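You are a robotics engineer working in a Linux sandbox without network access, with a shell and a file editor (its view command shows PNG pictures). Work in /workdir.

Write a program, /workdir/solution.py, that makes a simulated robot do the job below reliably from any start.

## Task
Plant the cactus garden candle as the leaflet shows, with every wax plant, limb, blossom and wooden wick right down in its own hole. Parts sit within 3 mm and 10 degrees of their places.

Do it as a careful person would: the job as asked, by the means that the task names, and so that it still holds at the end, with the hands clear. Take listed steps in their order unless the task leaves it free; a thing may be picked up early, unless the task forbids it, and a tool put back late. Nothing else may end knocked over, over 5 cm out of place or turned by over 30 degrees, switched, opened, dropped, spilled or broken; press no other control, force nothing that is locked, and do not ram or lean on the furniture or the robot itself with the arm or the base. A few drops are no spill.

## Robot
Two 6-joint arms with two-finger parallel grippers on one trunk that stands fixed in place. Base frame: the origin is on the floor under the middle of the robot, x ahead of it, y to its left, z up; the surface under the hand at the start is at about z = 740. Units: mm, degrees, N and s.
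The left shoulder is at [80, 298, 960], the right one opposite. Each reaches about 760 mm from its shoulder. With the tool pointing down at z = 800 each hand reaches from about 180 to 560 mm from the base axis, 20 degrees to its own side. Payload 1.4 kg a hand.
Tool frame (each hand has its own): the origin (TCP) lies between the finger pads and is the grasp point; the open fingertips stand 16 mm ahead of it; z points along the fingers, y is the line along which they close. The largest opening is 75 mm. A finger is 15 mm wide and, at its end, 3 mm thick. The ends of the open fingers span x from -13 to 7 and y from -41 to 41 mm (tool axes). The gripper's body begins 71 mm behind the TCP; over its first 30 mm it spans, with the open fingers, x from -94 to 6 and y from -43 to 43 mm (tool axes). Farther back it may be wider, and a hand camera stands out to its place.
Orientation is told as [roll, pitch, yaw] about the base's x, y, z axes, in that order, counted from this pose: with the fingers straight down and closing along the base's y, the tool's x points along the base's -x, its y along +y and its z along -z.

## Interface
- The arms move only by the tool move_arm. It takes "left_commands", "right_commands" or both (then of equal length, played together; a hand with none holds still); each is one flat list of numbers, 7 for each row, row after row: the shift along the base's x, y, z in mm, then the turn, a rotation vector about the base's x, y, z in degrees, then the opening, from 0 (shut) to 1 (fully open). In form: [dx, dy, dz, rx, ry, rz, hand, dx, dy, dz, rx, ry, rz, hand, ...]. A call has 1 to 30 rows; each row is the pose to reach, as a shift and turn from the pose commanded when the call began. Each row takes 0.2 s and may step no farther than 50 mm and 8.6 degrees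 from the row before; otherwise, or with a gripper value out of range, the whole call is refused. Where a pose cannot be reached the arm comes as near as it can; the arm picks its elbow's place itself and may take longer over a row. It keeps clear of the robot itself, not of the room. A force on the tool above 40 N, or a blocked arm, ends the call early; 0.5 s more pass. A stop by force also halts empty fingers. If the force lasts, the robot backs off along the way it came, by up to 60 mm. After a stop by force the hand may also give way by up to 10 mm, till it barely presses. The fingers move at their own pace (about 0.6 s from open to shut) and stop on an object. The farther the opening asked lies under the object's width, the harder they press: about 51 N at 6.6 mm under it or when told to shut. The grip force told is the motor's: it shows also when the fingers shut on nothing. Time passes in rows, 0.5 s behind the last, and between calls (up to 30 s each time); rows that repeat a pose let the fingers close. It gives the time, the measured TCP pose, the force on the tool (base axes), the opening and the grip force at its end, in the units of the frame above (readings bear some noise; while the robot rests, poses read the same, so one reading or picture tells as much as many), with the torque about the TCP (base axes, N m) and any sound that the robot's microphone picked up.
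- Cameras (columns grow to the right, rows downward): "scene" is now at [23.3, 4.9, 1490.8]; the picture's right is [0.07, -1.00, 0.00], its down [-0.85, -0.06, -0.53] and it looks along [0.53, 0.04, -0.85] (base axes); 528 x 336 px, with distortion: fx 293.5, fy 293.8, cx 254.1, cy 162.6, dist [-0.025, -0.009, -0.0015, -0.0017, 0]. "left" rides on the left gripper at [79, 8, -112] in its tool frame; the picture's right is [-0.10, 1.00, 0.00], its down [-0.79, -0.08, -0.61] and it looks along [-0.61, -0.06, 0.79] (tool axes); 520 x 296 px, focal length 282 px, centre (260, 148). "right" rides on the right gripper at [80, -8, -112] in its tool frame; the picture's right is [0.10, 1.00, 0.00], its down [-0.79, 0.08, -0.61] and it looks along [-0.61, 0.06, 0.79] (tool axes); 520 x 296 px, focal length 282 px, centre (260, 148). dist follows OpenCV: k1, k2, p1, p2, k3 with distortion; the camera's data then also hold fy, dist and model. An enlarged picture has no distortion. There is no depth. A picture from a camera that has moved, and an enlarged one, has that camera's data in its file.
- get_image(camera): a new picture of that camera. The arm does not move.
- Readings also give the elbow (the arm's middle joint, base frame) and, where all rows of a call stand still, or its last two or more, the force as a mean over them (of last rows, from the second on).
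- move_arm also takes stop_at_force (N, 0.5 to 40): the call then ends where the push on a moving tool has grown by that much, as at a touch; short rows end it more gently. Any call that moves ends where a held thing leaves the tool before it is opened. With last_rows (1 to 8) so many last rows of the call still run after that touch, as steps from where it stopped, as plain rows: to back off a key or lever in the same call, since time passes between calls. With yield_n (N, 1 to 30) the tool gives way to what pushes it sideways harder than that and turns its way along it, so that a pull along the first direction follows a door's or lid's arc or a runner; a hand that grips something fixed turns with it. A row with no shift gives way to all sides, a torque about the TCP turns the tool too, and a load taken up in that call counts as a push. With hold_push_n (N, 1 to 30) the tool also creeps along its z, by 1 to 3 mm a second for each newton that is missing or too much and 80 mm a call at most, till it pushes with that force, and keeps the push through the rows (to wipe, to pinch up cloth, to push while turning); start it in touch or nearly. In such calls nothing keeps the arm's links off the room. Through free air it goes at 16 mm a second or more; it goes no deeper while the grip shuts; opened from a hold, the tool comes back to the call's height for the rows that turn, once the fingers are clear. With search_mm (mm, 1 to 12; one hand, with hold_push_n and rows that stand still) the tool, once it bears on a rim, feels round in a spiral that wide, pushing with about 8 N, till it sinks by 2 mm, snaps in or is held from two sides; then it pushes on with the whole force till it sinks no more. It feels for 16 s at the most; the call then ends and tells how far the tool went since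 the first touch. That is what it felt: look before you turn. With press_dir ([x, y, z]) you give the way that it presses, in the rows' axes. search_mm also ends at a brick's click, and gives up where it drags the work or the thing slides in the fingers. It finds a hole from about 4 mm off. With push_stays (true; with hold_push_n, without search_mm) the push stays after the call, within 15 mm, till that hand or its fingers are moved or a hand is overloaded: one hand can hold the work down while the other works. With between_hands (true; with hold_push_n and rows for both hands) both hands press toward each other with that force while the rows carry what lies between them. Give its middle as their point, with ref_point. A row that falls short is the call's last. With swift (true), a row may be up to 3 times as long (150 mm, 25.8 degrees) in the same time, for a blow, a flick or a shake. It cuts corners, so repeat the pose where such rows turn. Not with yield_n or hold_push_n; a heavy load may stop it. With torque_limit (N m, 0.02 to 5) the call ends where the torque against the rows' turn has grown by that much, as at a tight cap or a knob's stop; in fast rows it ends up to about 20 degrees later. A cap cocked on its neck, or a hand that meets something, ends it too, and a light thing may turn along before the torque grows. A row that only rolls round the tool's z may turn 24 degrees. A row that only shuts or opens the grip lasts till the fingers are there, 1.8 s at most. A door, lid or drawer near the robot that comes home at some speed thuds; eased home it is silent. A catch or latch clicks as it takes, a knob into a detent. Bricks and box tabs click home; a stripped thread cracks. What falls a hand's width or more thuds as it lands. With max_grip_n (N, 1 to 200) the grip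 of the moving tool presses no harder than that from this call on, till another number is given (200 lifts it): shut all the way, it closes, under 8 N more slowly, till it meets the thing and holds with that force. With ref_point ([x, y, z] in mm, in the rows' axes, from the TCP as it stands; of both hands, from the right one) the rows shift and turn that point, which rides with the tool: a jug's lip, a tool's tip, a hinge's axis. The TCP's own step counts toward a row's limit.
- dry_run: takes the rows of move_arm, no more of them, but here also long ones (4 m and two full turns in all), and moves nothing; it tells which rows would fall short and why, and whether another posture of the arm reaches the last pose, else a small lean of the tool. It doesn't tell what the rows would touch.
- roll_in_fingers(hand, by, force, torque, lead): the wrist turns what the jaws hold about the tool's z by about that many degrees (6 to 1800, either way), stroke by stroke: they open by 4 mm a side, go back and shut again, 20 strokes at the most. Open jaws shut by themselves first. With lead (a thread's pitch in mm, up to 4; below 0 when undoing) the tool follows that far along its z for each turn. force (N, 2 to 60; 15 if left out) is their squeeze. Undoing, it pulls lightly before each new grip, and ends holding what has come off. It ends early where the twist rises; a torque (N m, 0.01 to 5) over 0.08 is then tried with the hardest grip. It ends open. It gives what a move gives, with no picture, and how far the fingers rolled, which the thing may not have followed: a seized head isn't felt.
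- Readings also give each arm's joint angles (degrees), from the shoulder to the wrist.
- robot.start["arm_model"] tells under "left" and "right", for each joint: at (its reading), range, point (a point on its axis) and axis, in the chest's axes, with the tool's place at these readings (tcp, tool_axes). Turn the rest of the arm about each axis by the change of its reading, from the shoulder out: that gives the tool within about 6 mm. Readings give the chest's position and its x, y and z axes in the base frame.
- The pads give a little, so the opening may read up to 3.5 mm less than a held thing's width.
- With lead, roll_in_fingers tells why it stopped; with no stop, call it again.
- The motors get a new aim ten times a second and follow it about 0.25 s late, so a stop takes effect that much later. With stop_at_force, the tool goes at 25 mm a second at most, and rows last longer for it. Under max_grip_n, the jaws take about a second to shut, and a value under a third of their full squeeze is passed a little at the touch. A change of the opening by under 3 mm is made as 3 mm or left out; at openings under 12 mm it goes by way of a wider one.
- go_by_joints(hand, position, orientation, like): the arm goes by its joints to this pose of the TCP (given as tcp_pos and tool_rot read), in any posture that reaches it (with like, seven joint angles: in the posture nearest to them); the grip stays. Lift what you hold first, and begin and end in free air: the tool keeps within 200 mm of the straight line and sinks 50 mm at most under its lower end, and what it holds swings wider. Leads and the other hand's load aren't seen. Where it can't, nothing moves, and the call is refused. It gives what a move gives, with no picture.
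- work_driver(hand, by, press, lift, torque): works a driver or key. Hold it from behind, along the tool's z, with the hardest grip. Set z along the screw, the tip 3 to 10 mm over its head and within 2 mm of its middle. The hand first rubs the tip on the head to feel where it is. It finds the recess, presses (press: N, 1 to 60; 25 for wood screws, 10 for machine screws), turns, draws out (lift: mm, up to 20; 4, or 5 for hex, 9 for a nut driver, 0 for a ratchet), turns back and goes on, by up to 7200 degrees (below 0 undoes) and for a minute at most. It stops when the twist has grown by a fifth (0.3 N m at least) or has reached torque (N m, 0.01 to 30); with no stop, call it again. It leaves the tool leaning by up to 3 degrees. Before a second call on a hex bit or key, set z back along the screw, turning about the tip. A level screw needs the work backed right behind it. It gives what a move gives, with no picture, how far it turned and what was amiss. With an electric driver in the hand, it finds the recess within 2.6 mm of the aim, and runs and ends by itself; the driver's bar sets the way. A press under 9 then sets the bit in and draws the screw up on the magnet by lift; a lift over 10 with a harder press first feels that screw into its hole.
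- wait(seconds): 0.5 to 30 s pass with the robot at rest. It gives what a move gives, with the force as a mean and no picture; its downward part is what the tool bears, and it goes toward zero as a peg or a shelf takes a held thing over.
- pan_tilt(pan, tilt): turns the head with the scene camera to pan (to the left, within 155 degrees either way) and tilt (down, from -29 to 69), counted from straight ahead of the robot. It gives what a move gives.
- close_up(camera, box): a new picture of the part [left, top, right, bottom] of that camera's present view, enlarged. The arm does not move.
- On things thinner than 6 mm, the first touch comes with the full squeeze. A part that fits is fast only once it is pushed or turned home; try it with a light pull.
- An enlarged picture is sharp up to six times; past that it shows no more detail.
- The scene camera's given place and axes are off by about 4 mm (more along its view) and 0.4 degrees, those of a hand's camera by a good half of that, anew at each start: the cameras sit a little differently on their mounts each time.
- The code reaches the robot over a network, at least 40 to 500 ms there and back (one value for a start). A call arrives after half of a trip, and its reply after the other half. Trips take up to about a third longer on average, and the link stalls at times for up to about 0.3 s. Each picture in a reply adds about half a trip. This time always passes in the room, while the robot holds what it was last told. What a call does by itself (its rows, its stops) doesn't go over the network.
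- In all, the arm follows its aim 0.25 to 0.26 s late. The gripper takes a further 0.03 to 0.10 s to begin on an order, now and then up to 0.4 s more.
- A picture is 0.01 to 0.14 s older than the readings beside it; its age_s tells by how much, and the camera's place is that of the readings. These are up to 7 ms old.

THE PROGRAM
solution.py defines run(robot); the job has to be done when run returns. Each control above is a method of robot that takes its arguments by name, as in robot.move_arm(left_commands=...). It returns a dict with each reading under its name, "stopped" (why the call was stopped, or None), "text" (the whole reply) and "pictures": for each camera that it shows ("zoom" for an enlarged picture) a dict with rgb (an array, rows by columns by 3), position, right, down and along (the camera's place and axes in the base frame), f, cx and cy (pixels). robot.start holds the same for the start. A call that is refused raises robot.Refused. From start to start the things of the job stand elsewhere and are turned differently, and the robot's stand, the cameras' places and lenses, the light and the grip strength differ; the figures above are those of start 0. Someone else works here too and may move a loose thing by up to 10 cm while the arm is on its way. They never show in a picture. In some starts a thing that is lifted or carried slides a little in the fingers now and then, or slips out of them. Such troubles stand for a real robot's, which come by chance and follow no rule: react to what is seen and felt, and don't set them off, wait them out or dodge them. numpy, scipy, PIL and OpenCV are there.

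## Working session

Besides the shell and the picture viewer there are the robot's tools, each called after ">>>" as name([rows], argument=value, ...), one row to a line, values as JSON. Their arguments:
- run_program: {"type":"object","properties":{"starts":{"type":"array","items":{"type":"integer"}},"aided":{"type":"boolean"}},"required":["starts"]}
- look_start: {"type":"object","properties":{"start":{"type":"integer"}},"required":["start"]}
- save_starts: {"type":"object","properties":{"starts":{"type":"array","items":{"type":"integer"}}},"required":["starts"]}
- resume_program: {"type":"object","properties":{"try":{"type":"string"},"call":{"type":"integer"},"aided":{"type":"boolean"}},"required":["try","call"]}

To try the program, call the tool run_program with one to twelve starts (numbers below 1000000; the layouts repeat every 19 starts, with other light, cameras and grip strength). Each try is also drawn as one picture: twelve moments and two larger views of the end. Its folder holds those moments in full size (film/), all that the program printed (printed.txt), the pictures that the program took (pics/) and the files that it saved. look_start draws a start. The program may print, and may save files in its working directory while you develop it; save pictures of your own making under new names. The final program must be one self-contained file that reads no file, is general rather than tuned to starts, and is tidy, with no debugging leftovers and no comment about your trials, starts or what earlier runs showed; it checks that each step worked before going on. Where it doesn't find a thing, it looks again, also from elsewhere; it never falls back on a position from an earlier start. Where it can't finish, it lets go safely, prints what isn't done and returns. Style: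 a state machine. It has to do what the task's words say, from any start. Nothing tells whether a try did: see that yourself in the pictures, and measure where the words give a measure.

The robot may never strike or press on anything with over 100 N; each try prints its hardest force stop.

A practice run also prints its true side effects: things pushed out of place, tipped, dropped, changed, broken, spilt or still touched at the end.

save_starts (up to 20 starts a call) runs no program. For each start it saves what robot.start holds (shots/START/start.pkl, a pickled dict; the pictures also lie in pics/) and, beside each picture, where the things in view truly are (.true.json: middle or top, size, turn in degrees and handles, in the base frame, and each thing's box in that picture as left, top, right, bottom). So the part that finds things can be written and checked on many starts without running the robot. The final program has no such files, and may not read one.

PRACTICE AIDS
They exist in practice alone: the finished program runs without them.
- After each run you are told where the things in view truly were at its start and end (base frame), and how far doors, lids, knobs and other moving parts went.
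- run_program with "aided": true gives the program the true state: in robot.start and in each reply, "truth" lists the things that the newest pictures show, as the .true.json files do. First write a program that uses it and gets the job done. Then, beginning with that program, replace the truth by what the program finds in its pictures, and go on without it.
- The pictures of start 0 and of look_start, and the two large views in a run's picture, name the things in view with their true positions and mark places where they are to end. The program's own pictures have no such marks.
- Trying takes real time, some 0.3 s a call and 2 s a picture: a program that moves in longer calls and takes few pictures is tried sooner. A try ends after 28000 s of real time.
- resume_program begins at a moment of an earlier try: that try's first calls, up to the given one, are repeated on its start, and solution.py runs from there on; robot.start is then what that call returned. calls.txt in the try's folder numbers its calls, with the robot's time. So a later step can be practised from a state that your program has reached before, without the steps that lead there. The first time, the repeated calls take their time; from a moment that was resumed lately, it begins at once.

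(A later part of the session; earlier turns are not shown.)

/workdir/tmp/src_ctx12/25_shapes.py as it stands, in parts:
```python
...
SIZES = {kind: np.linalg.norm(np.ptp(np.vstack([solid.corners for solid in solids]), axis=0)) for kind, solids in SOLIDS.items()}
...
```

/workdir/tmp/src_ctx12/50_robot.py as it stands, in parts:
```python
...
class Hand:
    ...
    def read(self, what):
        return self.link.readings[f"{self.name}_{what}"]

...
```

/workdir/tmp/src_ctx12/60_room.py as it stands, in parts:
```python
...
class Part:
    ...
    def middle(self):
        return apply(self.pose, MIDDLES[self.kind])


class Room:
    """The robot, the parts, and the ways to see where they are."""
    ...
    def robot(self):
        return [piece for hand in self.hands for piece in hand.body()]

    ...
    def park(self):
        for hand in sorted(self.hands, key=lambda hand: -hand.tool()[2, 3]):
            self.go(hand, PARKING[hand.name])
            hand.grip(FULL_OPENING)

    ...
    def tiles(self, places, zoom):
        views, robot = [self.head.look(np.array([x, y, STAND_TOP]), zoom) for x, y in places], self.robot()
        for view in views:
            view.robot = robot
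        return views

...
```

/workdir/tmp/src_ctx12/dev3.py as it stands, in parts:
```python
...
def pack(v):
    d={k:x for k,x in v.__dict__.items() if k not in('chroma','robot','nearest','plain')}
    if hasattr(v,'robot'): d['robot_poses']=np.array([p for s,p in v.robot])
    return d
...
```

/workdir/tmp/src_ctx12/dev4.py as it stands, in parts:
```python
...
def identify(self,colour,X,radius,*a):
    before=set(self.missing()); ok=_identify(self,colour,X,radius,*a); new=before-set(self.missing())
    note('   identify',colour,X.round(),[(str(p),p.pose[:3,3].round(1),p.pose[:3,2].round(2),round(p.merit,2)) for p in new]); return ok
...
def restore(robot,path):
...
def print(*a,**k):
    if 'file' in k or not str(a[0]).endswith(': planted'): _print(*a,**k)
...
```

```bash
cd /workdir && cat src/25_shapes.py src/26_gripper.py src/20_board.py
```

```text
# --------------------------------------------------------------- the parts
# A part's frame has its origin on the top of its peg and z along its axis.
class Solid:
    """A convex body. Each corner may tell how far the true outline strays from it."""

    def __init__(self, points):
        points = np.asarray(points, float)
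        hull = ConvexHull(points[:, :3])
        self.corners = points[hull.vertices, :3]
        self.stray = points[hull.vertices, 3] if points.shape[1] > 3 else np.zeros(len(hull.vertices))
        self.faces = points[hull.simplices, :3]
        self.planes = np.unique(hull.equations.round(4), axis=0)


def ring(z, rx, stray=0.2, ry=None, x=0.0):
    a = np.arange(20) * np.pi / 10
    return np.c_[x + rx * np.cos(a), (ry or rx) * np.sin(a), np.full(20, z), np.full(20, stray)]


def turned(*profile, x=0.0):
    """A round body from rows of height, radius and, if it is ragged, stray."""
    return Solid(np.vstack([ring(*row, x=x) for row in profile]))


def block(xs, ys, zs, stray=0.15):
    return Solid([(x, y, z, stray) for x in xs for y in ys for z in zs])


def round_peg(stray=0.12):
    return turned((1, 3, stray), (-8, 3, stray), (-9, 2, stray))


def flat_peg(width, thickness):
    return Solid([(sx * (width / 2 - cut), sy * (thickness / 2 - cut), z, 0.15)
                  for sx in (-1, 1) for sy in (-1, 1) for z, cut in ((1, 0), (-8, 0), (-9, 1))])


def branch(x, z):
    across = np.vstack([ring(end, 7.3, 0.4) for end in (0, x)])[:, [2, 1, 0, 3]] + [0, 0, z - 17, 0]
    return [Solid(across), turned((z - 23, 6, 0.6), (z - 18, 8.5, 0.4), (z, 8.5, 0.3), x=x)]


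def rosette(*head, stray=0.2):
    return [round_peg(stray), turned((0, 10.5, stray), (1.5, 13, stray), (3.5, 13, stray)),
            turned(*[(z, radius, 1) for z, radius in head])]


LEAVES = (4.5, 13.7), (7.5, 15.6), (12, 13.3), (17.5, 4.5)
SOLIDS = {
    "large barrel": [round_peg(), turned(*[(z, radius, 0.5) for z, radius in (
        (0, 17), (4, 21.7), (10, 24.4), (17, 24.7), (23, 23.6), (28, 21.3), (33, 16.3), (38, 5.5))])],
    "small barrel": [round_peg(), turned(*[(z, radius, 0.5) for z, radius in (
        (0, 12.8), (3, 16.4), (8, 18.3), (14, 18.6), (21, 16.2), (25, 11.5), (28, 5.5))])],
    "trunk": [flat_peg(12, 5), turned((0, 12.7, 0.4), (76, 12.7, 0.4), (82, 10.8, 0.4), (87, 6.5, 0.4)),
              *branch(-32, 41), *branch(32, 53)],
    "large pad": [flat_peg(12, 5), Solid(np.vstack(
        [ring(z, rx, 0.6, ry) for z, rx, ry in ((0, 10, 5), (8, 16.5, 6.3), (18, 21.5, 7), (33, 24, 7))]
        + [ring(z, 6.8, 0.3, x=x) for z in (43, 52.6) for x in (-16, 16)]))],
    "small pad": [flat_peg(8, 4), Solid(np.vstack(
        [ring(z, rx, 0.3, ry, x) for z, rx, ry, x in ((0, 6, 3.6, 0), (7, 9.4, 4.6, 2), (16, 12.2, 5.2, 5.1),
                                                     (26, 10.6, 4.8, 7.8), (32.4, 4.4, 2.8, 9.8))]))],
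    "wick": [block((-6, 6), (-1, 1), (-11, 23), 0.4)],
    "arm": [round_peg(), turned((0, 8.4, 0.3), (21, 8.5, 0.3), (27, 7.1, 0.3), (31, 3.8, 0.3))],
    "blossom": [round_peg(), turned((0, 7), (1.3, 9.3), (2.5, 9.3)),
                turned((3, 11, 0.8), (6, 10.5, 0.8), (11, 5.7, 0.8), (13, 2, 0.8))],
    "leafy rosette": rosette(*LEAVES),
    "pale rosette": rosette(*LEAVES, stray=3),
    "plump rosette": rosette((3, 14), (6, 15.4), (12, 11.4), (18, 4)),
    "rose": rosette((5, 13), (10, 15.4), (15, 11.9), (18, 5)),
}
# The radii of the smooth undersides of parts that are rough above.
SOLES = {"large barrel": 14, "small barrel": 10, "blossom": 8} | {kind: 11.5 for kind in SOLIDS if "rose" in kind}
# The heights and radii of balls that come close to the ribbed parts.
BALLS = {"large barrel": (15.5, 23.5), "small barrel": (11.5, 17.7)}
MIDDLES = {kind: np.array([0, 0, max(solid.corners[:, 2].max() for solid in solids) / 2 - 3]) for kind, solids in SOLIDS.items()}
PEG_MIDDLE = np.array([0, 0, -5.0])
# In how many turns about its axis a part looks the same; a round one counts 36.
SYMMETRY = {kind: 36 for kind in SOLIDS} | {"trunk": 1, "small pad": 1, "large pad": 2, "wick": 2}
SPINS = {count: frame(axis_turn(2, np.arange(count) * 360 / count)) for count in (1, 2, 36)}
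SIZES = {kind: np.linalg.norm(np.ptp(np.vstack([solid.corners for solid in solids]), axis=0)) for kind, solids in SOLIDS.items()}
PEGS = {kind: ROUND for kind in SOLIDS} | {"trunk": WIDE_SLOT, "large pad": WIDE_SLOT, "small pad": SHORT_SLOT, "wick": THIN_SLOT}
# The poses in which a part can sit in the trough or in a stand.
SEATS = {kind: np.array([frame(axis_turn(2, yaw + turn), at) for at, size, yaw in HOLES if size == PEGS[kind]
                         for turn in ((0, 180) if SYMMETRY[kind] == 1 else (0,))]) for kind in SOLIDS}


def attitudes(spins):
    """Turns of a part in steps of about 30 degrees, with so many degrees of spin about its axis."""
    return [axis_turn(2, heading) @ axis_turn(1, tilt) @ axis_turn(2, spin)
            for tilt, headings in ((0, 1), (30, 8), (50, 12), (90, 16), (135, 10), (180, 1))
            for heading in np.arange(headings) * 360 / headings for spin in range(0, spins, 30)]


ATTITUDES = {1: attitudes(360), 2: attitudes(180), 36: attitudes(1)}


def unlike(kind, A, B):
    """Degrees between two turns of a part, as far as they can be told apart."""
    traces = np.einsum("ij,nji->n", A.T @ B, SPINS[SYMMETRY[kind]][:, :3, :3])
    cos = A[:, 2] @ B[:, 2] if SYMMETRY[kind] > 2 else (traces.max() - 1) / 2
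    return np.degrees(np.arccos(np.clip(cos, -1, 1)))


def same_place(kind, A, B, distance, degrees):
    return np.linalg.norm(A[:3, 3] - B[:3, 3]) < distance and unlike(kind, A[:3, :3], B[:3, :3]) < degrees


# ------------------------------------------------------ the robot's outline
# A body is a list of solids with their frames.
def loft(*sections):
    """A solid through rectangles, each given as z, its two x and its two y."""
    return Solid([(x, y, z, 0.15) for z, xs, ys in sections for x in xs for y in ys])


def finger(side):
    """The pieces of one finger in the tool's frame, with the gripper shut."""
    rows = [(16, (-4, 5.5), (0, 2)), (14, (-6.5, 6.7), (0, 2.4)), (-10, (-28, 6.7), (0.6, 6.8)),
            (-35, (-52, 6.7), (2.5, 15)), (-58, (-92, 6.7), (4, 26)), (-71, (-92, 6.7), (4, 26))]
    rows = [(z, xs, side * np.array(ys)) for z, xs, ys in rows]
    return [loft(*rows[:3]), loft(*rows[2:4]), loft(*rows[3:])]


def housing(side):
    """The gripper's case, its motor, and the camera on its stalk."""
    camera = frame(axis_turn(1, -37.6) @ axis_turn(2, 6 * side), [79.5, 8 * side, -112])
    stalk = (8 * side - 6, 8 * side + 6)
    return [block((-94, 6), (-43, 43), (-101, -71)), loft((-100, (-80, -8), (-36, 36)), (-205, (-80, -8), (-36, 36))),
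            Solid(apply(camera, block((-12, 12), (-12, 12), (-23, 1)).corners)), block((-10, 85), stalk, (-130, -105))]


FINGERS = {side: finger(side) for side in (1, -1)}
HOUSING = {hand: housing(side) for hand, side in SIDE.items()}
LINKS = [block((-45, 45), (-42, 42), (-50, 305)),
         loft((-38, (-45, 275), (-35, 35)), (35, (-55, 275), (-35, 35)), (80, (-30, 70), (-40, 40))),
         block((-30, 108), (-34, 34), (-34, 86))]
SHOULDER = block((-58, 58), (-58, 58), (-80, 45))


def gripper(hand, tool, opening):
    return ([(solid, tool @ frame(p=[0, side * opening / 2, 0])) for side in FINGERS for solid in FINGERS[side]]
            + [(solid, tool) for solid in HOUSING[hand]])


# --------------------------------------------------------------- the board
# Places are told in the board's frame: x and y from the middle of the trough,
# x toward the leaflet, and z from the floor.
TABLE, BOARD, STAND_TOP, WAX, RIM = 740.0, 749.0, 763.0, 783.0, 785.0
CHAMFER = 0.8
ROUND, WIDE_SLOT, SHORT_SLOT, THIN_SLOT = (5.6, 5.6), (5.0, 12.0), (4.0, 8.0), (2.6, 12.6)
TROUGH_HOLES = {
    "large barrel": (26, 98, ROUND), "trunk": (30, 5, WIDE_SLOT), "large pad": (30, -94, WIDE_SLOT),
    "left wick": (2, 55, THIN_SLOT), "right wick": (2, -48, THIN_SLOT),
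    "purple rosette": (-34, 112, ROUND), "green rosette": (-34, 68, ROUND), "small barrel": (-32, 20, ROUND),
    "red rosette": (-34, -28, ROUND), "blue rosette": (-34, -71, ROUND), "white rosette": (-34, -114, ROUND)}
STANDS = np.array([(x, side * y, STAND_TOP) for x in (40, -55, -150) for y in (200, 275, 350) for side in (1, -1)])
SLOTTED_STANDS = {(40, 275): (WIDE_SLOT, 0), (40, -200): (WIDE_SLOT, 0), (-55, 200): (SHORT_SLOT, -90),
                  (-55, 275): (SHORT_SLOT, -90), (-150, -275): (THIN_SLOT, -90), (-150, -350): (THIN_SLOT, -90)}
ROUND_STANDS = np.array([stand for stand in STANDS if tuple(stand[:2]) not in SLOTTED_STANDS])
MARKS = np.vstack([[(x, y, WAX) for x, y, _ in TROUGH_HOLES.values()], ROUND_STANDS])
MARK_SIZES = np.array([size for _, _, size in TROUGH_HOLES.values()] + [ROUND] * len(ROUND_STANDS))
HOLES = ([((x, y, WAX), size, -90) for x, y, size in TROUGH_HOLES.values()]
         + [(stand, *SLOTTED_STANDS.get(tuple(stand[:2]), (ROUND, 0))) for stand in STANDS])
```

```bash
cd /workdir && export OMP_NUM_THREADS=1 && sed -n 344,356p runs/039_start84/calls.txt | cut -c1-200; python tmp/f.py 039_start84 7 - 7; cp solution.py tmp/sol_dev.py
cat > solution.py <<'E'
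import cv2
def run(robot):
    r=robot.start
    print({k:v for k,v in r.items() if k.startswith('right') or k=='text'})
    r=robot.wait(seconds=1.0)
    print(r['text'])
    r=robot.get_image(camera='right'); cv2.imwrite('r.png',r['pictures']['right']['rgb'][...,::-1]); print([t for t in r.get('truth',[]) if 'trunk' in t['name']])
    r=robot.get_image(camera='scene'); cv2.imwrite('s.png',r['pictures']['scene']['rgb'][...,::-1]); print([t for t in r.get('truth',[]) if 'trunk' in t['name']])
E
```

```text
344 435.8 s go_by_joints
345 437.5 s wait
346 437.8 s dry_run
347 443.9 s move_arm
348 445.2 s move_arm
349 445.4 s close_up
350 445.8 s close_up
351 446.1 s close_up
352 447.5 s close_up
353 447.8 s close_up
354 448.1 s close_up
355 448.4 s close_up
356 448.7 s close_up
```

View /workdir/tmp/o.png

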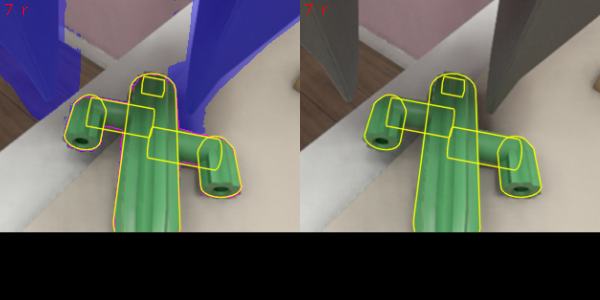

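>>> resume_program(try="039_start84", call=343, aided=true)

```text
start 84: the program ran to its end; ended at 437 s after 3 calls; force stops 0; side effects: garden trunk is still touched; picture: runs/040_start84/film.png
truly, at the start (base frame, mm): large barrel cactus middle [693.0, 172.0, 763.0], turned 164.0 degrees; tall cactus trunk middle [363.0, 71.0, 762.0], turned 35.0 degrees; small barrel cactus middle [564.0, 207.0, 767.0], turned 12.0 degrees; large cactus pad middle [603.0, -220.0, 785.0], turned 0.0 degrees; cactus arm middle [593.0, -256.0, 769.0], turned 37.0 degrees; cactus arm middle [437.0, -416.0, 769.0], turned 116.0 degrees; small cactus pad middle [508.0, 175.0, 774.0], turned -90.0 degrees; small cactus pad middle [508.0, 250.0, 774.0], turned -90.0 degrees; pink blossom middle [473.0, 345.0, 760.0], turned 103.0 degrees; yellow blossom middle [450.0, -234.0, 760.0], turned -122.0 degrees; orange blossom middle [452.0, -286.0, 760.0], turned 171.0 degrees; purple rosette middle [649.0, -369.0, 763.0], turned -153.0 degrees; green rosette middle [634.0, 232.0, 760.0], turned -106.0 degrees; red rosette middle [443.0, 203.0, 763.0], turned 77.0 degrees; blue rosette middle [357.0, 236.0, 762.0], turned 30.0 degrees; white rosette middle [485.0, -413.0, 762.0], turned 11.0 degrees
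truly, at the end (base frame, mm): large barrel cactus middle [589.0, 78.0, 797.0], turned 122.0 degrees; tall cactus trunk middle [358.0, 65.0, 762.0], turned 40.0 degrees; small barrel cactus middle [564.0, 207.0, 767.0], turned 12.0 degrees; large cactus pad middle [603.0, -220.0, 785.0], turned 0.0 degrees; cactus arm middle [593.0, -256.0, 769.0], turned 38.0 degrees; cactus arm middle [437.0, -416.0, 769.0], turned 116.0 degrees; small cactus pad middle [508.0, 175.0, 774.0], turned -90.0 degrees; pink blossom middle [473.0, 345.0, 760.0], turned 103.0 degrees; orange blossom middle [452.0, -286.0, 760.0], turned 171.0 degrees; purple rosette middle [649.0, -369.0, 763.0], turned -153.0 degrees; green rosette middle [634.0, 232.0, 760.0], turned -106.0 degrees; red rosette middle [443.0, 203.0, 763.0], turned 77.0 degrees; blue rosette middle [357.0, 236.0, 762.0], turned 30.0 degrees; white rosette middle [485.0, -413.0, 762.0], turned 11.0 degrees; wooden wick middle [413.0, -370.0, 769.0], turned -90.0 degrees; beige work board middle [503.0, -20.0, 751.0], turned -90.0 degrees
{'text': "t: 434.9\nleft_tcp_pos: [202.2, 367.0, 1046.4]\nleft_tool_rot: [0.3, -34.8, 24.7]\nleft_wrist_force: [0.4, 0.1, -0.4]\nleft_torque: [-0.02, 0.01, 0.02]\nleft_finger_gap: 75.1\nleft_gripper_force: 0.0\nleft_joint angles: [-25.0, -44.6, 0.0, 119.7, 70.1, 90.1, -0.3]\nleft_elbow: [-90.1, 230.0, 1148.2]\nright_tcp_pos: [341.1, 82.5, 781.4]\nright_tool_rot: [0.9, -7.9, 123.4]\nright_wrist_force: [-0.4, -0.7, -0.1]\nright_torque: [0.03, 0.01, 0.03]\nright_finger_gap: 24.4\nright_gripper_force: 17.0\nright_joint angles: [55.9, 57.0, 0.0, 64.7, 56.1, 82.3, -67.4]\nright_elbow: [195.0, -99.9, 1104.0]\nright joints allow a turn about the tool's z of: [190.0, -50.0]\nchest position: [0.1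, -0.0, 960.0]\nchest axes: [[1.0, 0.0, 0.0], [0.0, 1.0, 0.0], [0.0, 0.0, 1.0]]\nhead pan, tilt: [0.0, 52.1]\nstopped in row 5 (right hand): the held thing left the tool; the commanded pose is now the measured one", 'right_tcp_pos': [341.1, 82.5, 781.4], 'right_tool_rot': [0.9, -7.9, 123.4], 'right_wrist_force': [-0.4, -0.7, -0.1], 'right_torque': [0.03, 0.01, 0.03], 'right_finger_gap': 24.4, 'right_gripper_force': 17.0, 'right_joint angles': [55.9, 57.0, 0.0, 64.7, 56.1, 82.3, -67.4], 'right_elbow': [195.0, -99.9, 1104.0], "right joints allow a turn about the tool's z of": [190.0, -50.0]}
t: 436.6
left_tcp_pos: [202.2, 367.0, 1046.4]
left_tool_rot: [0.3, -34.8, 24.7]
left_wrist_force: [-0.1, 0.2, -1.0]
left_mean force: [0.27, -0.11, 0.09]
left_torque: [-0.03, -0.02, 0.0]
left_finger_gap: 75.1
left_gripper_force: 0.0
left_joint angles: [-25.0, -44.6, 0.0, 119.7, 70.1, 90.1, -0.3]
left_elbow: [-90.1, 230.0, 1148.2]
right_tcp_pos: [341.1, 82.5, 781.5]
right_tool_rot: [0.9, -8.0, 123.4]
right_wrist_force: [-0.3, -0.4, 0.3]
right_mean force: [0.24, 0.22, 0.12]
right_torque: [0.01, -0.02, 0.01]
right_finger_gap: 24.4
right_gripper_force: 16.5
right_joint angles: [55.9, 57.0, 0.0, 64.7, 56.1, 82.3, -67.4]
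right_elbow: [195.0, -99.9, 1104.0]
chest position: [0.1, -0.0, 960.0]
chest axes: [[1.0, 0.0, 0.0], [0.0, 1.0, 0.0], [0.0, 0.0, 1.0]]
head pan, tilt: [0.0, 52.1]
[{'name': 'tall cactus trunk', 'centre': [358.0, 65.0, 762.0], 'size': [81.0, 26.0, 96.0], 'yaw': 40.0, 'tilt': 90, 'foot_top_z': [738.0, 785.0]}]
[{'name': 'tall cactus trunk', 'centre': [358.0, 65.0, 762.0], 'size': [81.0, 26.0, 96.0], 'yaw': 40.0, 'tilt': 90, 'foot_top_z': [738.0, 785.0]}]
```

```bash
cd /workdir && export OMP_NUM_THREADS=1 && cp tmp/sol_dev.py solution.py && python tmp/f.py 039_start82 - 70 71 72 73 74 76; grep -A14 "^hand_over @950" runs/039_start82/trace.txt | cut -c1-250;  grep -A40 "^take_stock @1029" runs/039_start82/trace.txt | cut -c1-150; sed -n 272,330p src/60_room.py
```

```text
hand_over @950 t1394 cpu134 cost 13.2 w 31
    r creep [-0.7  0.3 -0.3] gap  F [-0.3, -0.5, 0.2]
   refit#72 white pale rosette True agree 0.20 clash 0.00 spill 0.02 moved [-1.3 -2.2  1.7] [-0.2  0.1  0.1] l(0.4)[ 0.1 -0.3] r(2.0)[-3.6  0.4] s(1.0)[0.4 0.5]
    r creep [-0.6 -0.2 -0. ] gap  F [-1.2, -0.5, -1.9]
    closed right 27.7 15.5
check_hold @965 t1428 cpu135 
   refit#73 white pale rosette False FAR agree 0.08 clash 0.03 spill 0.01 moved [-2.9  0.9 12.1] [-1.2  1.   0.5] l(0.4)[0. 0.] r(1.3)[0.1 1.5] s(1.0)[-0.4 -0.6]
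   refit#74 white pale rosette False agree 0.02 clash 0.04 spill 0.01 moved [-1.2 -0.9  2.7] [-0.3 -0.3 -1.2] l(2.0)[0. 0.] r(1.3)[-0.7  1.2] s(1.0)[ 0.1 -0.4]
   TROUBLE it is not seen in the fingers
recover @976 t1436 cpu136 
check_hold @977 t1440 cpu136 
   refit#75 white pale rosette False agree 0.03 clash 0.04 spill 0.00 moved [-1.  -0.5  1.5] [-0.1 -0.1 -0.2] l(2.0)[0. 0.] r(1.3)[-0.9  1.5] s(1.0)[0.2 0. ]
   refit#76 white pale rosette False agree 0.06 clash 0.05 spill 0.00 moved [-2.6 -1.1  0.8] [-0.4 -0.2 -1.6] l(0.4)[0. 0.] r(1.3)[-0.3  1. ] s(1.0)[0.1 0.1]
   TROUBLE it is not seen in the fingers
recover @986 t1444 cpu137 
take_stock @1029 t1492 cpu143 
   holes 12.0 shift 0.2
   identify white [-149.  -49.  760.] []
   identify white [-43.  23. 761.] []
   identify white [-43. -68. 761.] []
   identify white [-78. 115. 761.] []
   identify white [-43. -26. 761.] []
   identify white [-41. 119. 761.] []
   identify white [ 63. 133. 761.] []
   identify white [-44.  20. 761.] []
   identify white [ 14. 408. 761.] []
   identify white [  19. -101.  761.] []
   identify white [-53. 109. 761.] []
   identify white [-47. -90. 761.] []
   identify white [ 81. -81. 761.] []
choose @1267 t1810 cpu167 
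take_stock @1267 t1810 cpu167 
   holes 12.0 shift 0.2
   identify white [-43.  23. 761.] []
   identify white [-76. -15. 761.] []
   identify white [-44. -68. 761.] []
   identify white [-79.  50. 761.] []
   identify white [-36. 124. 761.] []
   identify white [-44. -33. 761.] []
   identify white [ 72. 130. 761.] []
   identify white [-44.  70. 761.] []
   identify white [  12. -103.  761.] []
   identify white [-49.   3. 761.] []
   identify white [ 67. 110. 761.] []
   identify white [ 83. -72. 761.] []
choose @1494 t2095 cpu191 
take_stock @1494 t2095 cpu191 
   holes 12.0 shift 0.2
   identify white [-79.  44. 761.] []
   identify white [-43.  23. 761.] []
   identify white [-78. 118. 761.] []
   identify white [-43. -69. 761.] []
   identify white [-39. 119. 761.] []
   identify white [ 66. 132. 761.] []
   identify white [-44.  21. 761.] []
   identify white [-53. 407. 761.] []
        sizes = stats[1:] / view.scale(X)[:, None]
        areas, radii = sizes[:, 4] / view.scale(X), sizes[:, 2:4].max(1) / 2
        good = (areas > 30) & (radii < 110) & (np.abs(X[:, :2] - [-10, 0]) < [265, WALLS - 10]).all(1)
        return list(zip(areas[good], X[good], radii[good].clip(18)))

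    def search(self, part, views, X, radius):
        """The best fit of a part within a radius of X, or None."""
        sights, near = [self.sight(view, part.colour, X, part) for view in views], turned((-radius, radius), (radius, radius))
        blobs = [sight.inside & silhouette(sight.view, [(near, frame(p=X))]) & ~silhouette(sight.view, self.leaflet, 3)
                 for sight in sights]
        areas = np.array([blob.sum() / view.scale(X) ** 2 for blob, view in zip(blobs, views)])
        starts = [pose for k in np.argsort(-areas)[:2] if areas[k] > 0.02 * SIZES[part.kind] ** 2
                  for pose in guesses(part.kind, sights[k], blobs[k], X[2] - 30, 3 if SYMMETRY[part.kind] > 1 else 6)]
        seats = np.array([*SEATS[part.kind], *(seat for name, seat in self.sockets if name == str(part))])
        return search_part(part.kind, sights, starts, seats) if starts else None

    def identify(self, colour, X, radius, least=0.42):
        """Looks closely at a patch of colour and takes it for the missing part that suits it best, if one does."""
        views, parts = [], {str(part): part for part in self.missing() if alike(part.colour, colour)}.values()
        for slope in (42, 65):
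            views += self.observe(X + radius * CROSS * [1, 1, 0.4], None, self.hands, slope, before=views)
            fits = [(part, self.search(part, views, X, radius + 6)) for part in parts] if views else []
            fits = [(part, fit) for part, fit in fits if fit and fit.merit > (least if part.colour == colour else 0.7)]
            part, fit = max(fits, key=lambda entry: (entry[1].merit - 0.15) * SIZES[entry[0].kind], default=(None, None))
            if len(views) > 1 and (fit.merit > 0.7 if fit else len(views) > 2):
                break
        if fit:
            part.pose, part.merit, part.views, part.doubtful = fit.pose, fit.merit, views, False
        return bool(fit)

    def pursue(self, colour, views, least):
        """Follows up the patches of a colour in some views until no part of that colour is missing."""
        vain = []
        while self.missing(colour) and len(vain) < 4:
            leads = [patch for view in views for patch in self.patches(view, colour)]
            leads = [lead[1:] for lead in sorted(leads, key=lambda lead: -lead[0])]
            if colour == "brown":
                leads = [(apply(seat, 10 * UP), 20) for seat in SEATS["wick"][2:] if self.vacant(seat[:3, 3])] + leads
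            leads = [(X, radius) for X, radius in leads if all(np.linalg.norm(X - seen) > 20 for seen in vain)]
            if not leads:
                return
            if not self.identify(colour, *leads[0], least):
                vain.append(leads[0][0])

    def survey(self):
        """Finds the parts whose places are not known: with the scene camera first, then with the hands' cameras."""
        for part in [part for part in self.lying() if part.doubtful]:
            X, part.pose, self.wary = part.middle(), None, True
            self.identify(part.colour, X, SIZES[part.kind] / 2)
        sought = self.missing()
        for slope, least in ((None, 0.42), (75, 0.35), (45, 0.22)):
            if self.missing():
                self.park()
                self.wary = True
                views = self.sweep(slope) if slope else self.tiles([(x, y) for x in (-150, 110) for y in (465, 155, -155, -465)], 3.6)
                for colour in ("green", "teal", "lime", "purple", "red", "blue", "pink", "yellow", "orange", "white", "brown"):
                    self.pursue(colour, views, least)
        self.wary = False
        for part in sorted(sought, key=lambda part: -part.merit):
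```

View /workdir/tmp/o.png

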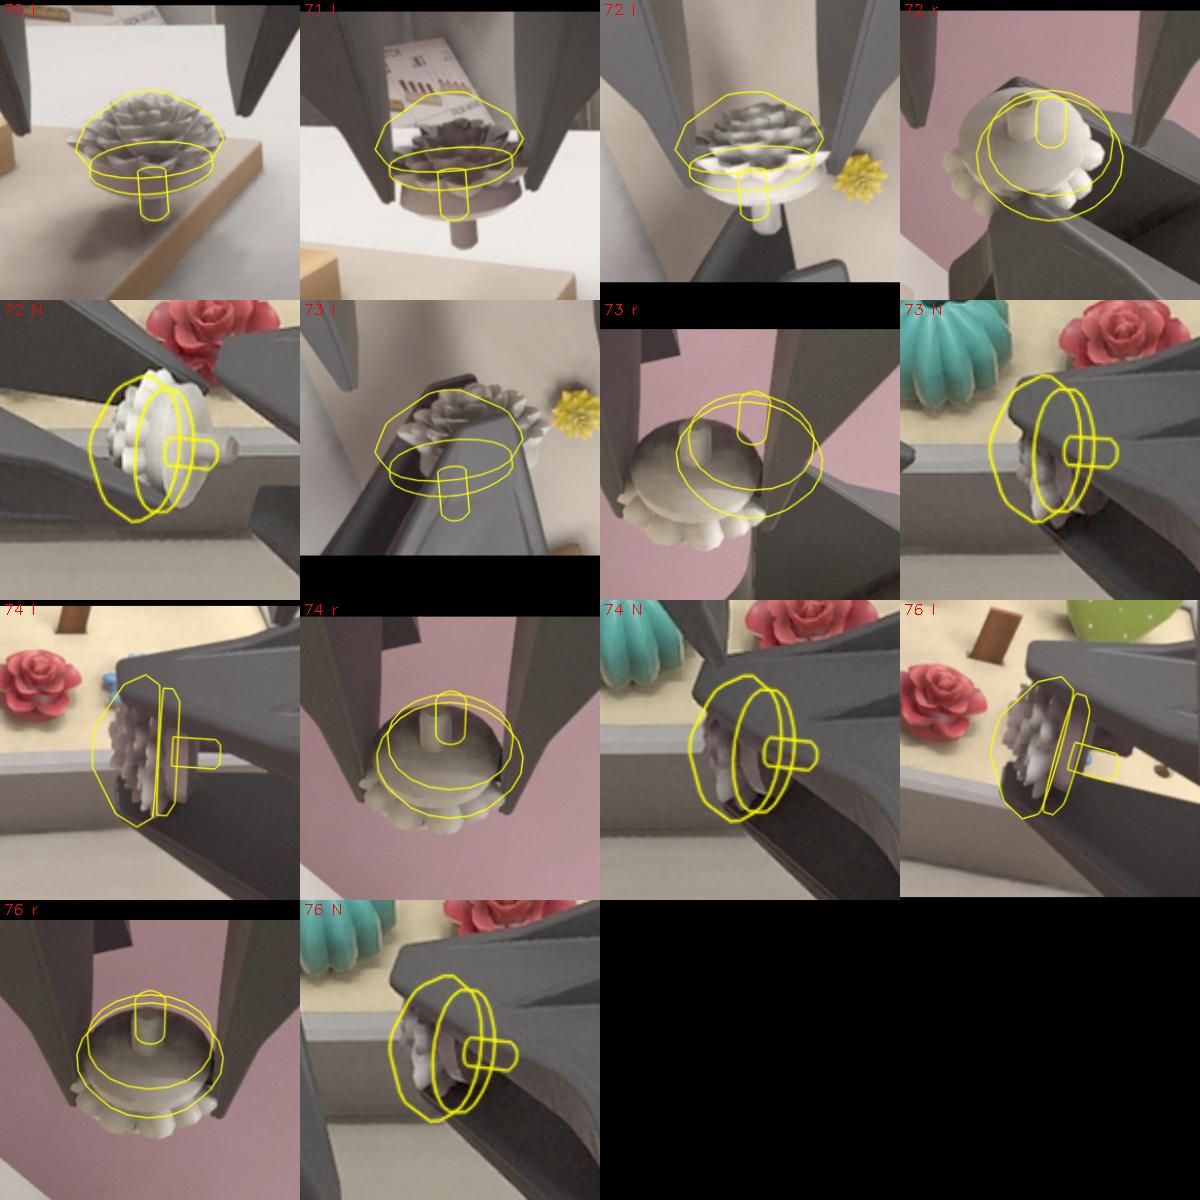

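```bash
cd /workdir && ls runs/039_start82/ runs/039_start82/pics | head -30; ls runs/039_start82/pics | wc -l; cat tmp/lib.py; cat src/30_view.py
```

```text
runs/039_start82/:
calls.txt
cp
film
film.png
fits
k.pkl
pics
printed.txt
solution.py
trace.txt

runs/039_start82/pics:
000_left.json
000_left.png
000_right.json
000_right.png
000_scene.json
000_scene.png
005_scene.json
005_scene.png
006_zoom.json
006_zoom.png
007_zoom.json
007_zoom.png
008_zoom.json
008_zoom.png
009_zoom.json
009_zoom.png
010_zoom.json
2482
import pickle,time,sys,glob,re
sys.path.insert(0,'/workdir')
for f in sorted(glob.glob('/workdir/src/[0-9]*.py')): exec(compile(open(f).read(),f,'exec'))
from mont import mont,scatter
np.set_printoptions(precision=2,suppress=True,linewidth=190)
def asview(d):
    v=View.__new__(View); v.cast=0j; v.__dict__.update(d); return v
def loadlog(run):
    L=pickle.load(open(f'/workdir/runs/{run}/log.pkl','rb'))
    for l in L:
        if isinstance(l,dict) and l.get('v'): l['v']=asview(l['v'])
    return L
def rectify(v,F,xr,yr,s=8,grid=5):
    """picture of the plane z=0 of frame F; x right, y up"""
    xs=np.arange(xr[0],xr[1],1/s); ys=np.arange(yr[1],yr[0],-1/s)
    X=np.stack([*np.meshgrid(xs,ys),np.zeros((len(ys),len(xs)))],-1)
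    uv=v.project(apply(F,X.reshape(-1,3))).reshape(len(ys),len(xs),2).astype(np.float32)-0.5
    im=cv2.remap(np.ascontiguousarray(v.rgb[...,::-1]),uv,None,cv2.INTER_CUBIC)
    im=(255*(im/255.)**0.7).astype(np.uint8); o=im.copy()
    for x in range(int(np.ceil(xr[0]/grid))*grid,int(xr[1]),grid):
        c=int((x-xr[0])*s); cv2.line(o,(c,0),(c,len(ys)),(255,0,0),1); cv2.putText(im,str(x),(c+1,10),0,0.35,(0,0,200),1); cv2.putText(o,str(x),(c+1,10),0,0.35,(0,0,200),1)
    for y in range(int(np.ceil(yr[0]/grid))*grid,int(yr[1]),grid):
        r=int((yr[1]-y)*s); cv2.line(o,(0,r),(len(xs),r),(255,0,0),1); cv2.putText(im,str(y),(0,r-1),0,0.35,(0,0,200),1); cv2.putText(o,str(y),(0,r-1),0,0.35,(0,0,200),1)
    return cv2.addWeighted(im,0.7,o,0.3,0)
def draw(v,bodies,col=(0,255,255),im=None,gamma=0.7):
    if im is None: im=np.ascontiguousarray((255*(v.rgb[...,::-1]/255.)**gamma).astype(np.uint8))
    for s,T in bodies:
        uv=v.project(apply(T,s.corners))-0.5
        cv2.polylines(im,[cv2.convexHull((np.clip(uv,-3000,3000)*16).astype(np.int32))],True,col,1,cv2.LINE_AA,4)
    return im
KIND={'large barrel cactus':('large barrel','green'),'small barrel cactus':('small barrel','teal'),'tall cactus trunk':('trunk','green'),'large cactus pad':('large pad','lime'),'small cactus pad':('small pad','lime'),'wooden wick':('wick','brown'),'cactus arm':('arm','green'),
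 'purple rosette':('leafy rosette','purple'),'white rosette':('pale rosette','white'),'green rosette':('plump rosette','green'),'blue rosette':('plump rosette','blue'),'red rosette':('rose','red'),'pink blossom':('blossom','pink'),'yellow blossom':('blossom','yellow'),'orange blossom':('blossom','orange')}
def tint(v,sight,im):
    im=im.copy(); 
    for m,c in ((sight.inside,(255,0,255)),):
        e=m&~morph(m,cv2.MORPH_ERODE,1); im[e]=c
    u=~sight.inside&~sight.outside; im[u]=(im[u]*0.6+np.array([100,0,0])).astype(np.uint8)
    return im
ROBOT_SOLIDS=[s for h in SIDE for s in LINKS+[b for b,_ in gripper(h,np.eye(4),0)]]
_load=loadlog
def loadlog(run):
    L=_load(run)
    for l in L:
        if isinstance(l,dict) and l.get('v') and hasattr(l['v'],'robot_poses'): l['v'].robot=list(zip(ROBOT_SOLIDS,l['v'].robot_poses))
    return L
def crop(im,v,X,r,n=300):
    c=v.project(X); s=v.scale(X); k=n/2/(r*s)
    im=cv2.warpAffine(im,np.array([[k,0,n/2-k*c[0]],[0,k,n/2-k*c[1]]]),(n,n),flags=cv2.INTER_LINEAR)
    return np.ascontiguousarray(im[::-1,::-1]) if v.size[0]==520 else im
def fakeroom(L):
    r=Room.__new__(Room); r.parts=[Part(*e) for e in KIT]; r.hands=[]; r.leaflet=[(LEAFLET[0],L[0]['leaflet'])]; r.wary=False; r.terrains={}
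    r.link=type('L',(),{})(); r.link.base=L[0]['base']; return r
def groups(L):
    G={}
    for l in L:
        if l['tag']=='part': G.setdefault(tuple(l['X']),[]).append(l)
    return list(G.values())

class FakeRobot:
    class Refused(Exception): pass
    def __init__(s):
        s.start=pickle.load(open(glob.glob('/workdir/shots/*/start.pkl')[0],'rb'))
    def dry_run(s,**k): return dict(text='ok')
def stateroom(run,name='state.pkl'):
    S=pickle.load(open(f'/workdir/runs/{run}/{name}','rb')); r=Room(FakeRobot()); r.wary=False
    r.link.base=S['base']; r.leaflet=[(LEAFLET[0],S['leaflet'])]
    for p,(T,m) in zip(r.parts,S['parts']): p.pose,p.merit=T,m
    for h in r.hands:
        d=S['hands'][h.name]; h.calibration.errors=d['e']; h.calibration.doubt=d['doubt']; h.mount=d['mount']; h.given_mount=d['given']; put(h,PARKING[h.name])
    return r
def put(h,q):
    h.aim=np.array(q,float); h.link.tools[h.name]=forward(h.name,h.aim)
    if h.part: h.part.pose=h.tool()@h.hold


# ----------------------------------------------------------------- pictures
# Each colour runs from its chroma in plain light to that in light thrown back by wood and wax.
COLOURS = {"blue": (-0.35 + 0.32j, -0.17 + 0.1j), "purple": (0.38 + 0.62j, 0.6 + 0.45j),
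           "pink": (0.72 + 0.4j, 0.95 + 0.3j), "red": (1.0 + 0.03j, 1.4 - 0.1j), "brown": (0.55 - 0.46j, 0.75 - 0.62j),
           "orange": (0.62 - 1.0j, 0.95 - 1.3j), "yellow": (0.16 - 1.1j, 0.4 - 1.7j),
           "lime": (-0.13 - 0.82j, 0.03 - 1.15j), "green": (-0.72 - 0.58j, -0.3 - 0.75j),
           "teal": (-0.72 - 0.05j, -0.45 - 0.25j), "plain": (0j, 0.33 - 0.47j)}
BOARD_CHROMA = 0.08 - 0.11j


def off_colour(chroma, colour):
    a, b = COLOURS[colour]
    along = (chroma - a) / (b - a)
    return abs(b - a) * np.abs(along - np.clip(along.real, 0, 1))


def alike(a, b):
    """Whether two colours may be taken for each other."""
    return a == b or {a, b} in ({"green", "lime"}, {"green", "teal"}, {"lime", "yellow"}, {"pink", "red"},
                                {"pink", "purple"}, {"orange", "brown"}, {"teal", "blue"})


def colour_cast(views):
    """The cast of a camera, from how it shows the board."""
    X = np.array([(x, y, BOARD) for x in range(-200, -70, 10) for y in range(-390, 400, 10)])
    chroma = np.concatenate([view.chroma[tuple(view.project(X[view.shows(X, 2)]).astype(int).T[::-1])] + view.cast
                             for view in views]) - BOARD_CHROMA
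    chroma = chroma[np.abs(chroma) < 0.16]
    return complex(np.median(chroma.real), np.median(chroma.imag)) if len(chroma) > 50 else 0j


def given_pose(picture):
    u, _, vt = np.linalg.svd(np.array([picture["right"], picture["down"], picture["along"]]).T)
    return frame(u @ vt, picture["position"])


class View:
    """A picture with the place of its camera."""

    def __init__(self, picture, pose, cast=0j):
        self.rgb, self.f, self.cast = np.asarray(picture["rgb"]), picture["f"], cast
        self.centre = np.array([picture["cx"], picture["cy"]], float)
        self.size = np.array(self.rgb.shape[1::-1])
        self.given, self.pose, self.slack = given_pose(picture), pose, 1.0
        self.hand, self.robot = None, []

    @cached_property
    def chroma(self):
        """Colour apart from brightness: red over green as the real part, blue over green as the imaginary one."""
        logs = np.log(cv2.GaussianBlur(self.rgb.astype(np.float32), (0, 0), 0.8) + 4)
        return (logs[..., 0] - logs[..., 1] + 1j * (logs[..., 2] - logs[..., 1]) - self.cast).astype(np.complex64)

    @cached_property
    def nearest(self):
        """How far each pixel's chroma lies from the nearest colour of a part."""
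        return np.min([off_colour(self.chroma, colour) for colour in COLOURS if colour != "plain"], axis=0)

    @cached_property
    def plain(self):
        return off_colour(self.chroma, "plain")

    @property
    def eye(self):
        return self.pose[:3, 3]

    def project(self, X, pose=None):
        Y = apply(inverse(self.pose if pose is None else pose), X)
        return self.centre + self.f * Y[..., :2] / np.maximum(Y[..., 2:], 1)

    def rays(self, uv):
        d = (np.asarray(uv, float) - self.centre) / self.f
        return unit(np.concatenate([d, np.ones_like(d[..., :1])], -1)) @ self.pose[:3, :3].T

    def ground(self, uv, z):
        d = self.rays(uv)
        return self.eye + d * (z - self.eye[2]) / d[..., 2:]

    def scale(self, X):
        """Pixels to the millimetre at these places."""
        return self.f / np.maximum((X - self.eye) @ self.pose[:3, 2], 1)

    def mend(self, miss, slack):
        """Takes in that things appear some millimetres from where they were expected in the picture."""
        way = -self.pose[:3, :2] @ miss
        self.pose, self.slack = shifted(self.pose, way), max(slack, 0.3)
        if self.hand and self.hand.wide and apart(self.hand.wide.given, self.given)[0] < 1:
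            self.hand.mend(way, self.slack)
        self.robot = [(solid, shifted(pose, way)) for solid, pose in self.robot]

    def shows(self, X, border=0):
        uv = self.project(X)
        return ((uv > border) & (uv < self.size - border)).all(-1) & (self.scale(X) < self.f / 30)


def dark_spots(rgb, size):
    """Column, row and area of the dark spots up to that size on even ground."""
    grey = cv2.GaussianBlur(rgb[..., :2].mean(2).astype(np.float32), (0, 0), 0.6)
    ground = cv2.morphologyEx(grey, cv2.MORPH_CLOSE, np.ones((size, size)))
    dark = 1 - grey / (ground + 1)
    labels, _ = ndimage.label((dark > 0.22) & (ground > 50))
    spots = []
    for label, (rows, cols) in enumerate(ndimage.find_objects(labels), 1):
        window = np.s_[max(rows.start - 3, 0):rows.stop + 3, max(cols.start - 3, 0):cols.stop + 3]
        spot = (labels[window] == label).astype(np.uint8)
        extent = (rows.stop - rows.start, cols.stop - cols.start)
        if spot.shape != (extent[0] + 6, extent[1] + 6) or max(extent) > 2.5 * size or spot.sum() < 4:
            continue
        near = cv2.dilate(spot, np.ones((3, 3))) > 0
        ring = grey[window][(cv2.dilate(spot, np.ones((5, 5))) > 0) & ~near]
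        peak = dark[window][near].max()
        if peak > 0.3 and ring.min() > 0.72 * np.median(ring):
            weight = np.clip(dark[window] / peak - 0.3, 0, 0.4) * near / 0.4
            row, col = ndimage.center_of_mass(weight)
            spots.append((cols.start - 2.5 + col, rows.start - 2.5 + row, weight.sum()))
    return np.array(spots).reshape(-1, 3)


def dark_mouths(view, holes, sizes):
    """Middles and areas in pixels of the dark parts of chamfered holes, and the sine of the view's slope."""
    sight = unit(holes - view.eye)
    sine = np.maximum(-sight[:, 2], 0.05)
    away = unit(sight * [1, 1, 0])
    hidden = CHAMFER * np.maximum(np.sqrt(1 - sine ** 2) / sine - 1, 0)
    share = np.maximum(1 - hidden * (np.abs(away[:, :2]) / sizes).max(1), 0.01)
    area = sizes.prod(1) * np.where(sizes[:, 0] == sizes[:, 1], np.pi / 4, 1) * share * sine
    slant = sight @ view.pose[:3, 2]
    return holes + away * hidden[:, None] / 2 - [0, 0, CHAMFER], area * view.scale(holes) ** 2 / np.maximum(slant, 0.3), sine


def lay_holes(holes, pairs, points, stretch):
    """Lays a pattern of holes on some points, by some pairs of its holes; gives how many lie well, and its frame."""
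    spots, holes = points @ [1, 1j, 0], holes @ [1, 1j, 0]
    tree, best = cKDTree(points[:, :2]), (0, np.eye(4))
    for a, b in pairs:
        factors = (spots[:, None] - spots) / (holes[a] - holes[b])
        for i, j in np.argwhere(np.abs(np.abs(factors) - 1) < stretch):
            laid = (np.append(holes, 0) - holes[a]) * factors[i, j] + spots[i]
            misses = tree.query(np.c_[laid.real, laid.imag][:-1])[0]
            score = np.maximum(1 - (misses / 4) ** 2, 0).sum()
            if score > best[0]:
                best = score, frame(axis_turn(2, np.angle(factors[i, j], deg=True)), [laid[-1].real, laid[-1].imag, 0])
    return best


class Calibration:
    """Learns a camera's errors from the holes of the trough and the stands.

    model(reading, x) gives the camera's frames for rows x of errors. These have
    a lasting part of about `spread`, and a part of about `play` that differs
    from picture to picture.
    """

    def __init__(self, model, spread, play):
        self.model, self.spread, self.play = model, np.array(spread, float), np.array(play, float)
        self.prior = np.zeros(len(spread))
        self.errors, self.doubt = self.prior.copy(), np.diag(self.spread ** 2)
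        self.sightings = []

    def linearise(self, reading, view, X):
        steps = np.vstack([np.zeros(len(self.errors)), 0.01 * np.eye(len(self.errors))])
        uv = view.project(X, self.model(reading, self.errors + steps))
        return uv[0], np.moveaxis(uv[1:] - uv[0], 0, -1) / 0.01

    def match(self, reading, view, free):
        """Pairs the free holes with dark spots, by the largest set of pairs that agree."""
        X, areas, sine = dark_mouths(view, MARKS, MARK_SIZES)
        seen = free & view.shows(X, -25) & (sine > 0.22) & (areas > 3)
        if not seen.any():
            return X[:0], X[:0, :2]
        X, areas = X[seen], areas[seen]
        spots = dark_spots(view.rgb, int(np.clip(9 * view.scale(X).max(), 11, 61)) | 1)
        uv, J = self.linearise(reading, view, X)
        fits = (spots[:, 2] > 0.5 * areas[:, None]) & (spots[:, 2] < 1.5 * areas[:, None] + 12)
        noise = (0.4 + 0.5 * np.sqrt(self.doubt[0, 0])) ** 2 * np.eye(2)

        def misfits(x, doubt):
            S = np.linalg.inv(J @ doubt @ J.transpose(0, 2, 1) + noise)
            miss = spots[:, :2] - (uv + J @ x)[:, None]
            return miss, S, np.where(fits, np.einsum("nmi,nij,nmj->nm", miss, S, miss), np.inf)

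        def grow(i, j):
            x, doubt, pairs, cost = 0 * self.errors, self.doubt + np.diag(self.play ** 2), {}, 0
            while True:
                miss, S, misfit = misfits(x, doubt)
                if pairs:
                    misfit[list(pairs)] = misfit[:, list(pairs.values())] = np.inf
                    i, j = np.unravel_index(misfit.argmin(), misfit.shape)
                if misfit[i, j] > 14:
                    return len(pairs) - cost / 20, pairs
                gain = doubt @ J[i].T @ S[i]
                x, doubt, cost = x + gain @ miss[i, j], doubt - gain @ J[i] @ doubt, cost + misfit[i, j]
                pairs[i] = j

        first = misfits(0 * self.errors, self.doubt + np.diag(self.play ** 2))[2]
        seeds = sorted(map(tuple, np.argwhere(first < 14)), key=lambda pair: first[pair])
        best, tried = (0, {}), set()
        for seed in seeds[:40]:
            if seed not in tried:
                grown = grow(*seed)
                tried |= set(grown[1].items())
                best = max(best, grown, key=lambda found: found[0])
        return X[list(best[1])], spots[list(best[1].values()), :2]

    def weigh(self, reading, view, X, seen):
        """Slopes and misses of one picture, and the weights that allow for its play."""
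        uv, J = self.linearise(reading, view, X)
        J, miss = J.reshape(-1, len(self.errors)), (seen - uv).ravel()
        noise = np.repeat(0.15 ** 2 + (0.08 * view.scale(X)) ** 2, 2)
        play = J * self.play ** 2 @ J.T
        left = noise * np.linalg.solve(play + J @ self.doubt @ J.T + np.diag(noise), miss)
        return J, miss, np.linalg.inv(play + np.diag(noise + left ** 2))

    def learn(self, reading, view, free):
        """Takes in a picture; gives the errors at that picture and the number of holes found."""
        X, seen = self.match(reading, view, free)
        if len(X) < (2 if len(self.sightings) > 4 else 7):
            return self.errors, 0
        if len(X) > 3:
            self.sightings = self.sightings[:12] + self.sightings[12:][-24:] + [(reading, view, X, seen)]
            for _ in range(4 if len(self.sightings) < 8 else 1):
                H, g = np.diag(self.spread ** -2.0), (self.prior - self.errors) / self.spread ** 2
                for J, miss, W in [self.weigh(*sighting) for sighting in self.sightings]:
                    H, g = H + J.T @ W @ J, g + J.T @ W @ miss
                self.doubt = np.linalg.inv(H)
                self.errors = self.errors + self.doubt @ g
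        J, miss, W = self.weigh(reading, view, X, seen)
        return self.errors + self.play ** 2 * (J.T @ W @ miss), len(X)
```

```bash
cd /workdir && export OMP_NUM_THREADS=1 && sed -n 1030,1062p runs/039_start82/calls.txt | awk '{printf "%s:%s ",$1,$4}'; ls runs/039_start82/pics | grep png | awk -F_ '$1>=1030 && $1<=1062' | sort -n | tr '\n' ' '; cat mont.py | head -20
```

```text
1030:dry_run 1031:move_arm 1032:move_arm 1033:dry_run 1034:move_arm 1035:move_arm 1036:close_up 1037:close_up 1038:close_up 1039:dry_run 1040:move_arm 1041:dry_run 1042:move_arm 1043:get_image 1044:get_image 1045:close_up 1046:get_image 1047:close_up 1048:close_up 1049:dry_run 1050:move_arm 1051:close_up 1052:get_image 1053:close_up 1054:dry_run 1055:move_arm 1056:dry_run 1057:move_arm 1058:close_up 1059:close_up 1060:close_up 1061:close_up 1062:close_up 1032_left.png 1033_zoom.png 1034_zoom.png 1035_zoom.png 1037_zoom.png 1038_zoom.png 1039_zoom.png 1042_left.png 1043_zoom.png 1044_zoom.png 1045_zoom.png 1047_zoom.png 1048_zoom.png 1049_zoom.png 1050_zoom.png 1051_zoom.png 1052_zoom.png 1054_zoom.png 1055_zoom.png 1056_zoom.png 1057_zoom.png 1058_zoom.png 1059_zoom.png 1061_zoom.png 1062_zoom.png import sys, cv2, numpy as np
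def mont(paths, out, cols=2, scale=1.0, labels=True):
    ims=[cv2.imread(p) if isinstance(p,str) else p for p in paths]
    ims=[cv2.resize(i,None,fx=scale,fy=scale,interpolation=cv2.INTER_CUBIC) for i in ims]
    h=max(i.shape[0] for i in ims); w=max(i.shape[1] for i in ims)
    rows=(len(ims)+cols-1)//cols
    M=np.zeros((rows*h,cols*w,3),np.uint8)
    for k,i in enumerate(ims):
        r,c=divmod(k,cols)
        M[r*h:r*h+i.shape[0],c*w:c*w+i.shape[1]]=i
        if labels and isinstance(paths[k],str):
            t='/'.join(paths[k].split('/')[-3:]).replace('/pics','').replace('.png','')
            cv2.putText(M,t,(c*w+3,r*h+12),cv2.FONT_HERSHEY_SIMPLEX,0.4,(0,255,255),1)
    cv2.imwrite(out,M)
def scatter(x,y,c=None,size=(300,220),title=''):
    im=np.full((size[1],size[0],3),255,np.uint8); x=np.asarray(x,float); y=np.asarray(y,float)
    n=lambda v,s:(15+(v-v.min())/(np.ptp(v)+1e-9)*(s-30)).astype(int)
    for i,(a,b) in enumerate(zip(n(x,size[0]),size[1]-n(y,size[1]))):
        cv2.circle(im,(int(a),int(b)),2,(0,0,0) if c is None else (0,0,255) if c[i]>0 else (255,0,0),-1)
    cv2.putText(im,'%s x%.1f..%.1f y%.2f..%.2f'%(title,x.min(),x.max(),y.min(),y.max()),(2,11),0,0.38,(0,0,0),1)
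```

```bash
cd /workdir && cat > tmp/e_white.py <<'E'
_search=Room.search; SEARCHES=[]
def search(self,part,views,X,radius):
    f=_search(self,part,views,X,radius)
    if part.colour=='white':
        packed=[pack(v) for v in views]
        for d in packed: d['hand']=d['hand'].name if d['hand'] else None
        SEARCHES.append(dict(views=packed,X=X,radius=radius,parts=[(p.kind,p.colour,p.pose) for p in self.parts],leaflet=self.leaflet[0][1],fit=f and (f.pose,f.merit)))
        pickle.dump(SEARCHES,open('searches.pkl','wb')); print(X,f and f.merit)
    return f
Room.search=search
def run(robot):
    job,name=restore(robot,open('/workdir/tmp/resume.txt').read().strip())
    r=job.room; r.park(); p=[p for p in r.parts if p.colour=='white'][0]; X=p.middle(); p.pose=None
    r.identify('white',X,SIZES[p.kind]/2)
    V=r.tiles([(x, y) for x in (-150, 110) for y in (465, 155, -155, -465)], 3.6)
    pickle.dump([pack(v) for v in V],open('tiles.pkl','wb')); print([t for t in r.link.truth if 'white' in t['name']])
E
sh build.sh src/dev3.py src/dev4.py tmp/e.py tmp/e_white.py; echo /workdir/runs/039_start82/cp/1029.pkl > tmp/resume.txt
```

```text
(no output)
```

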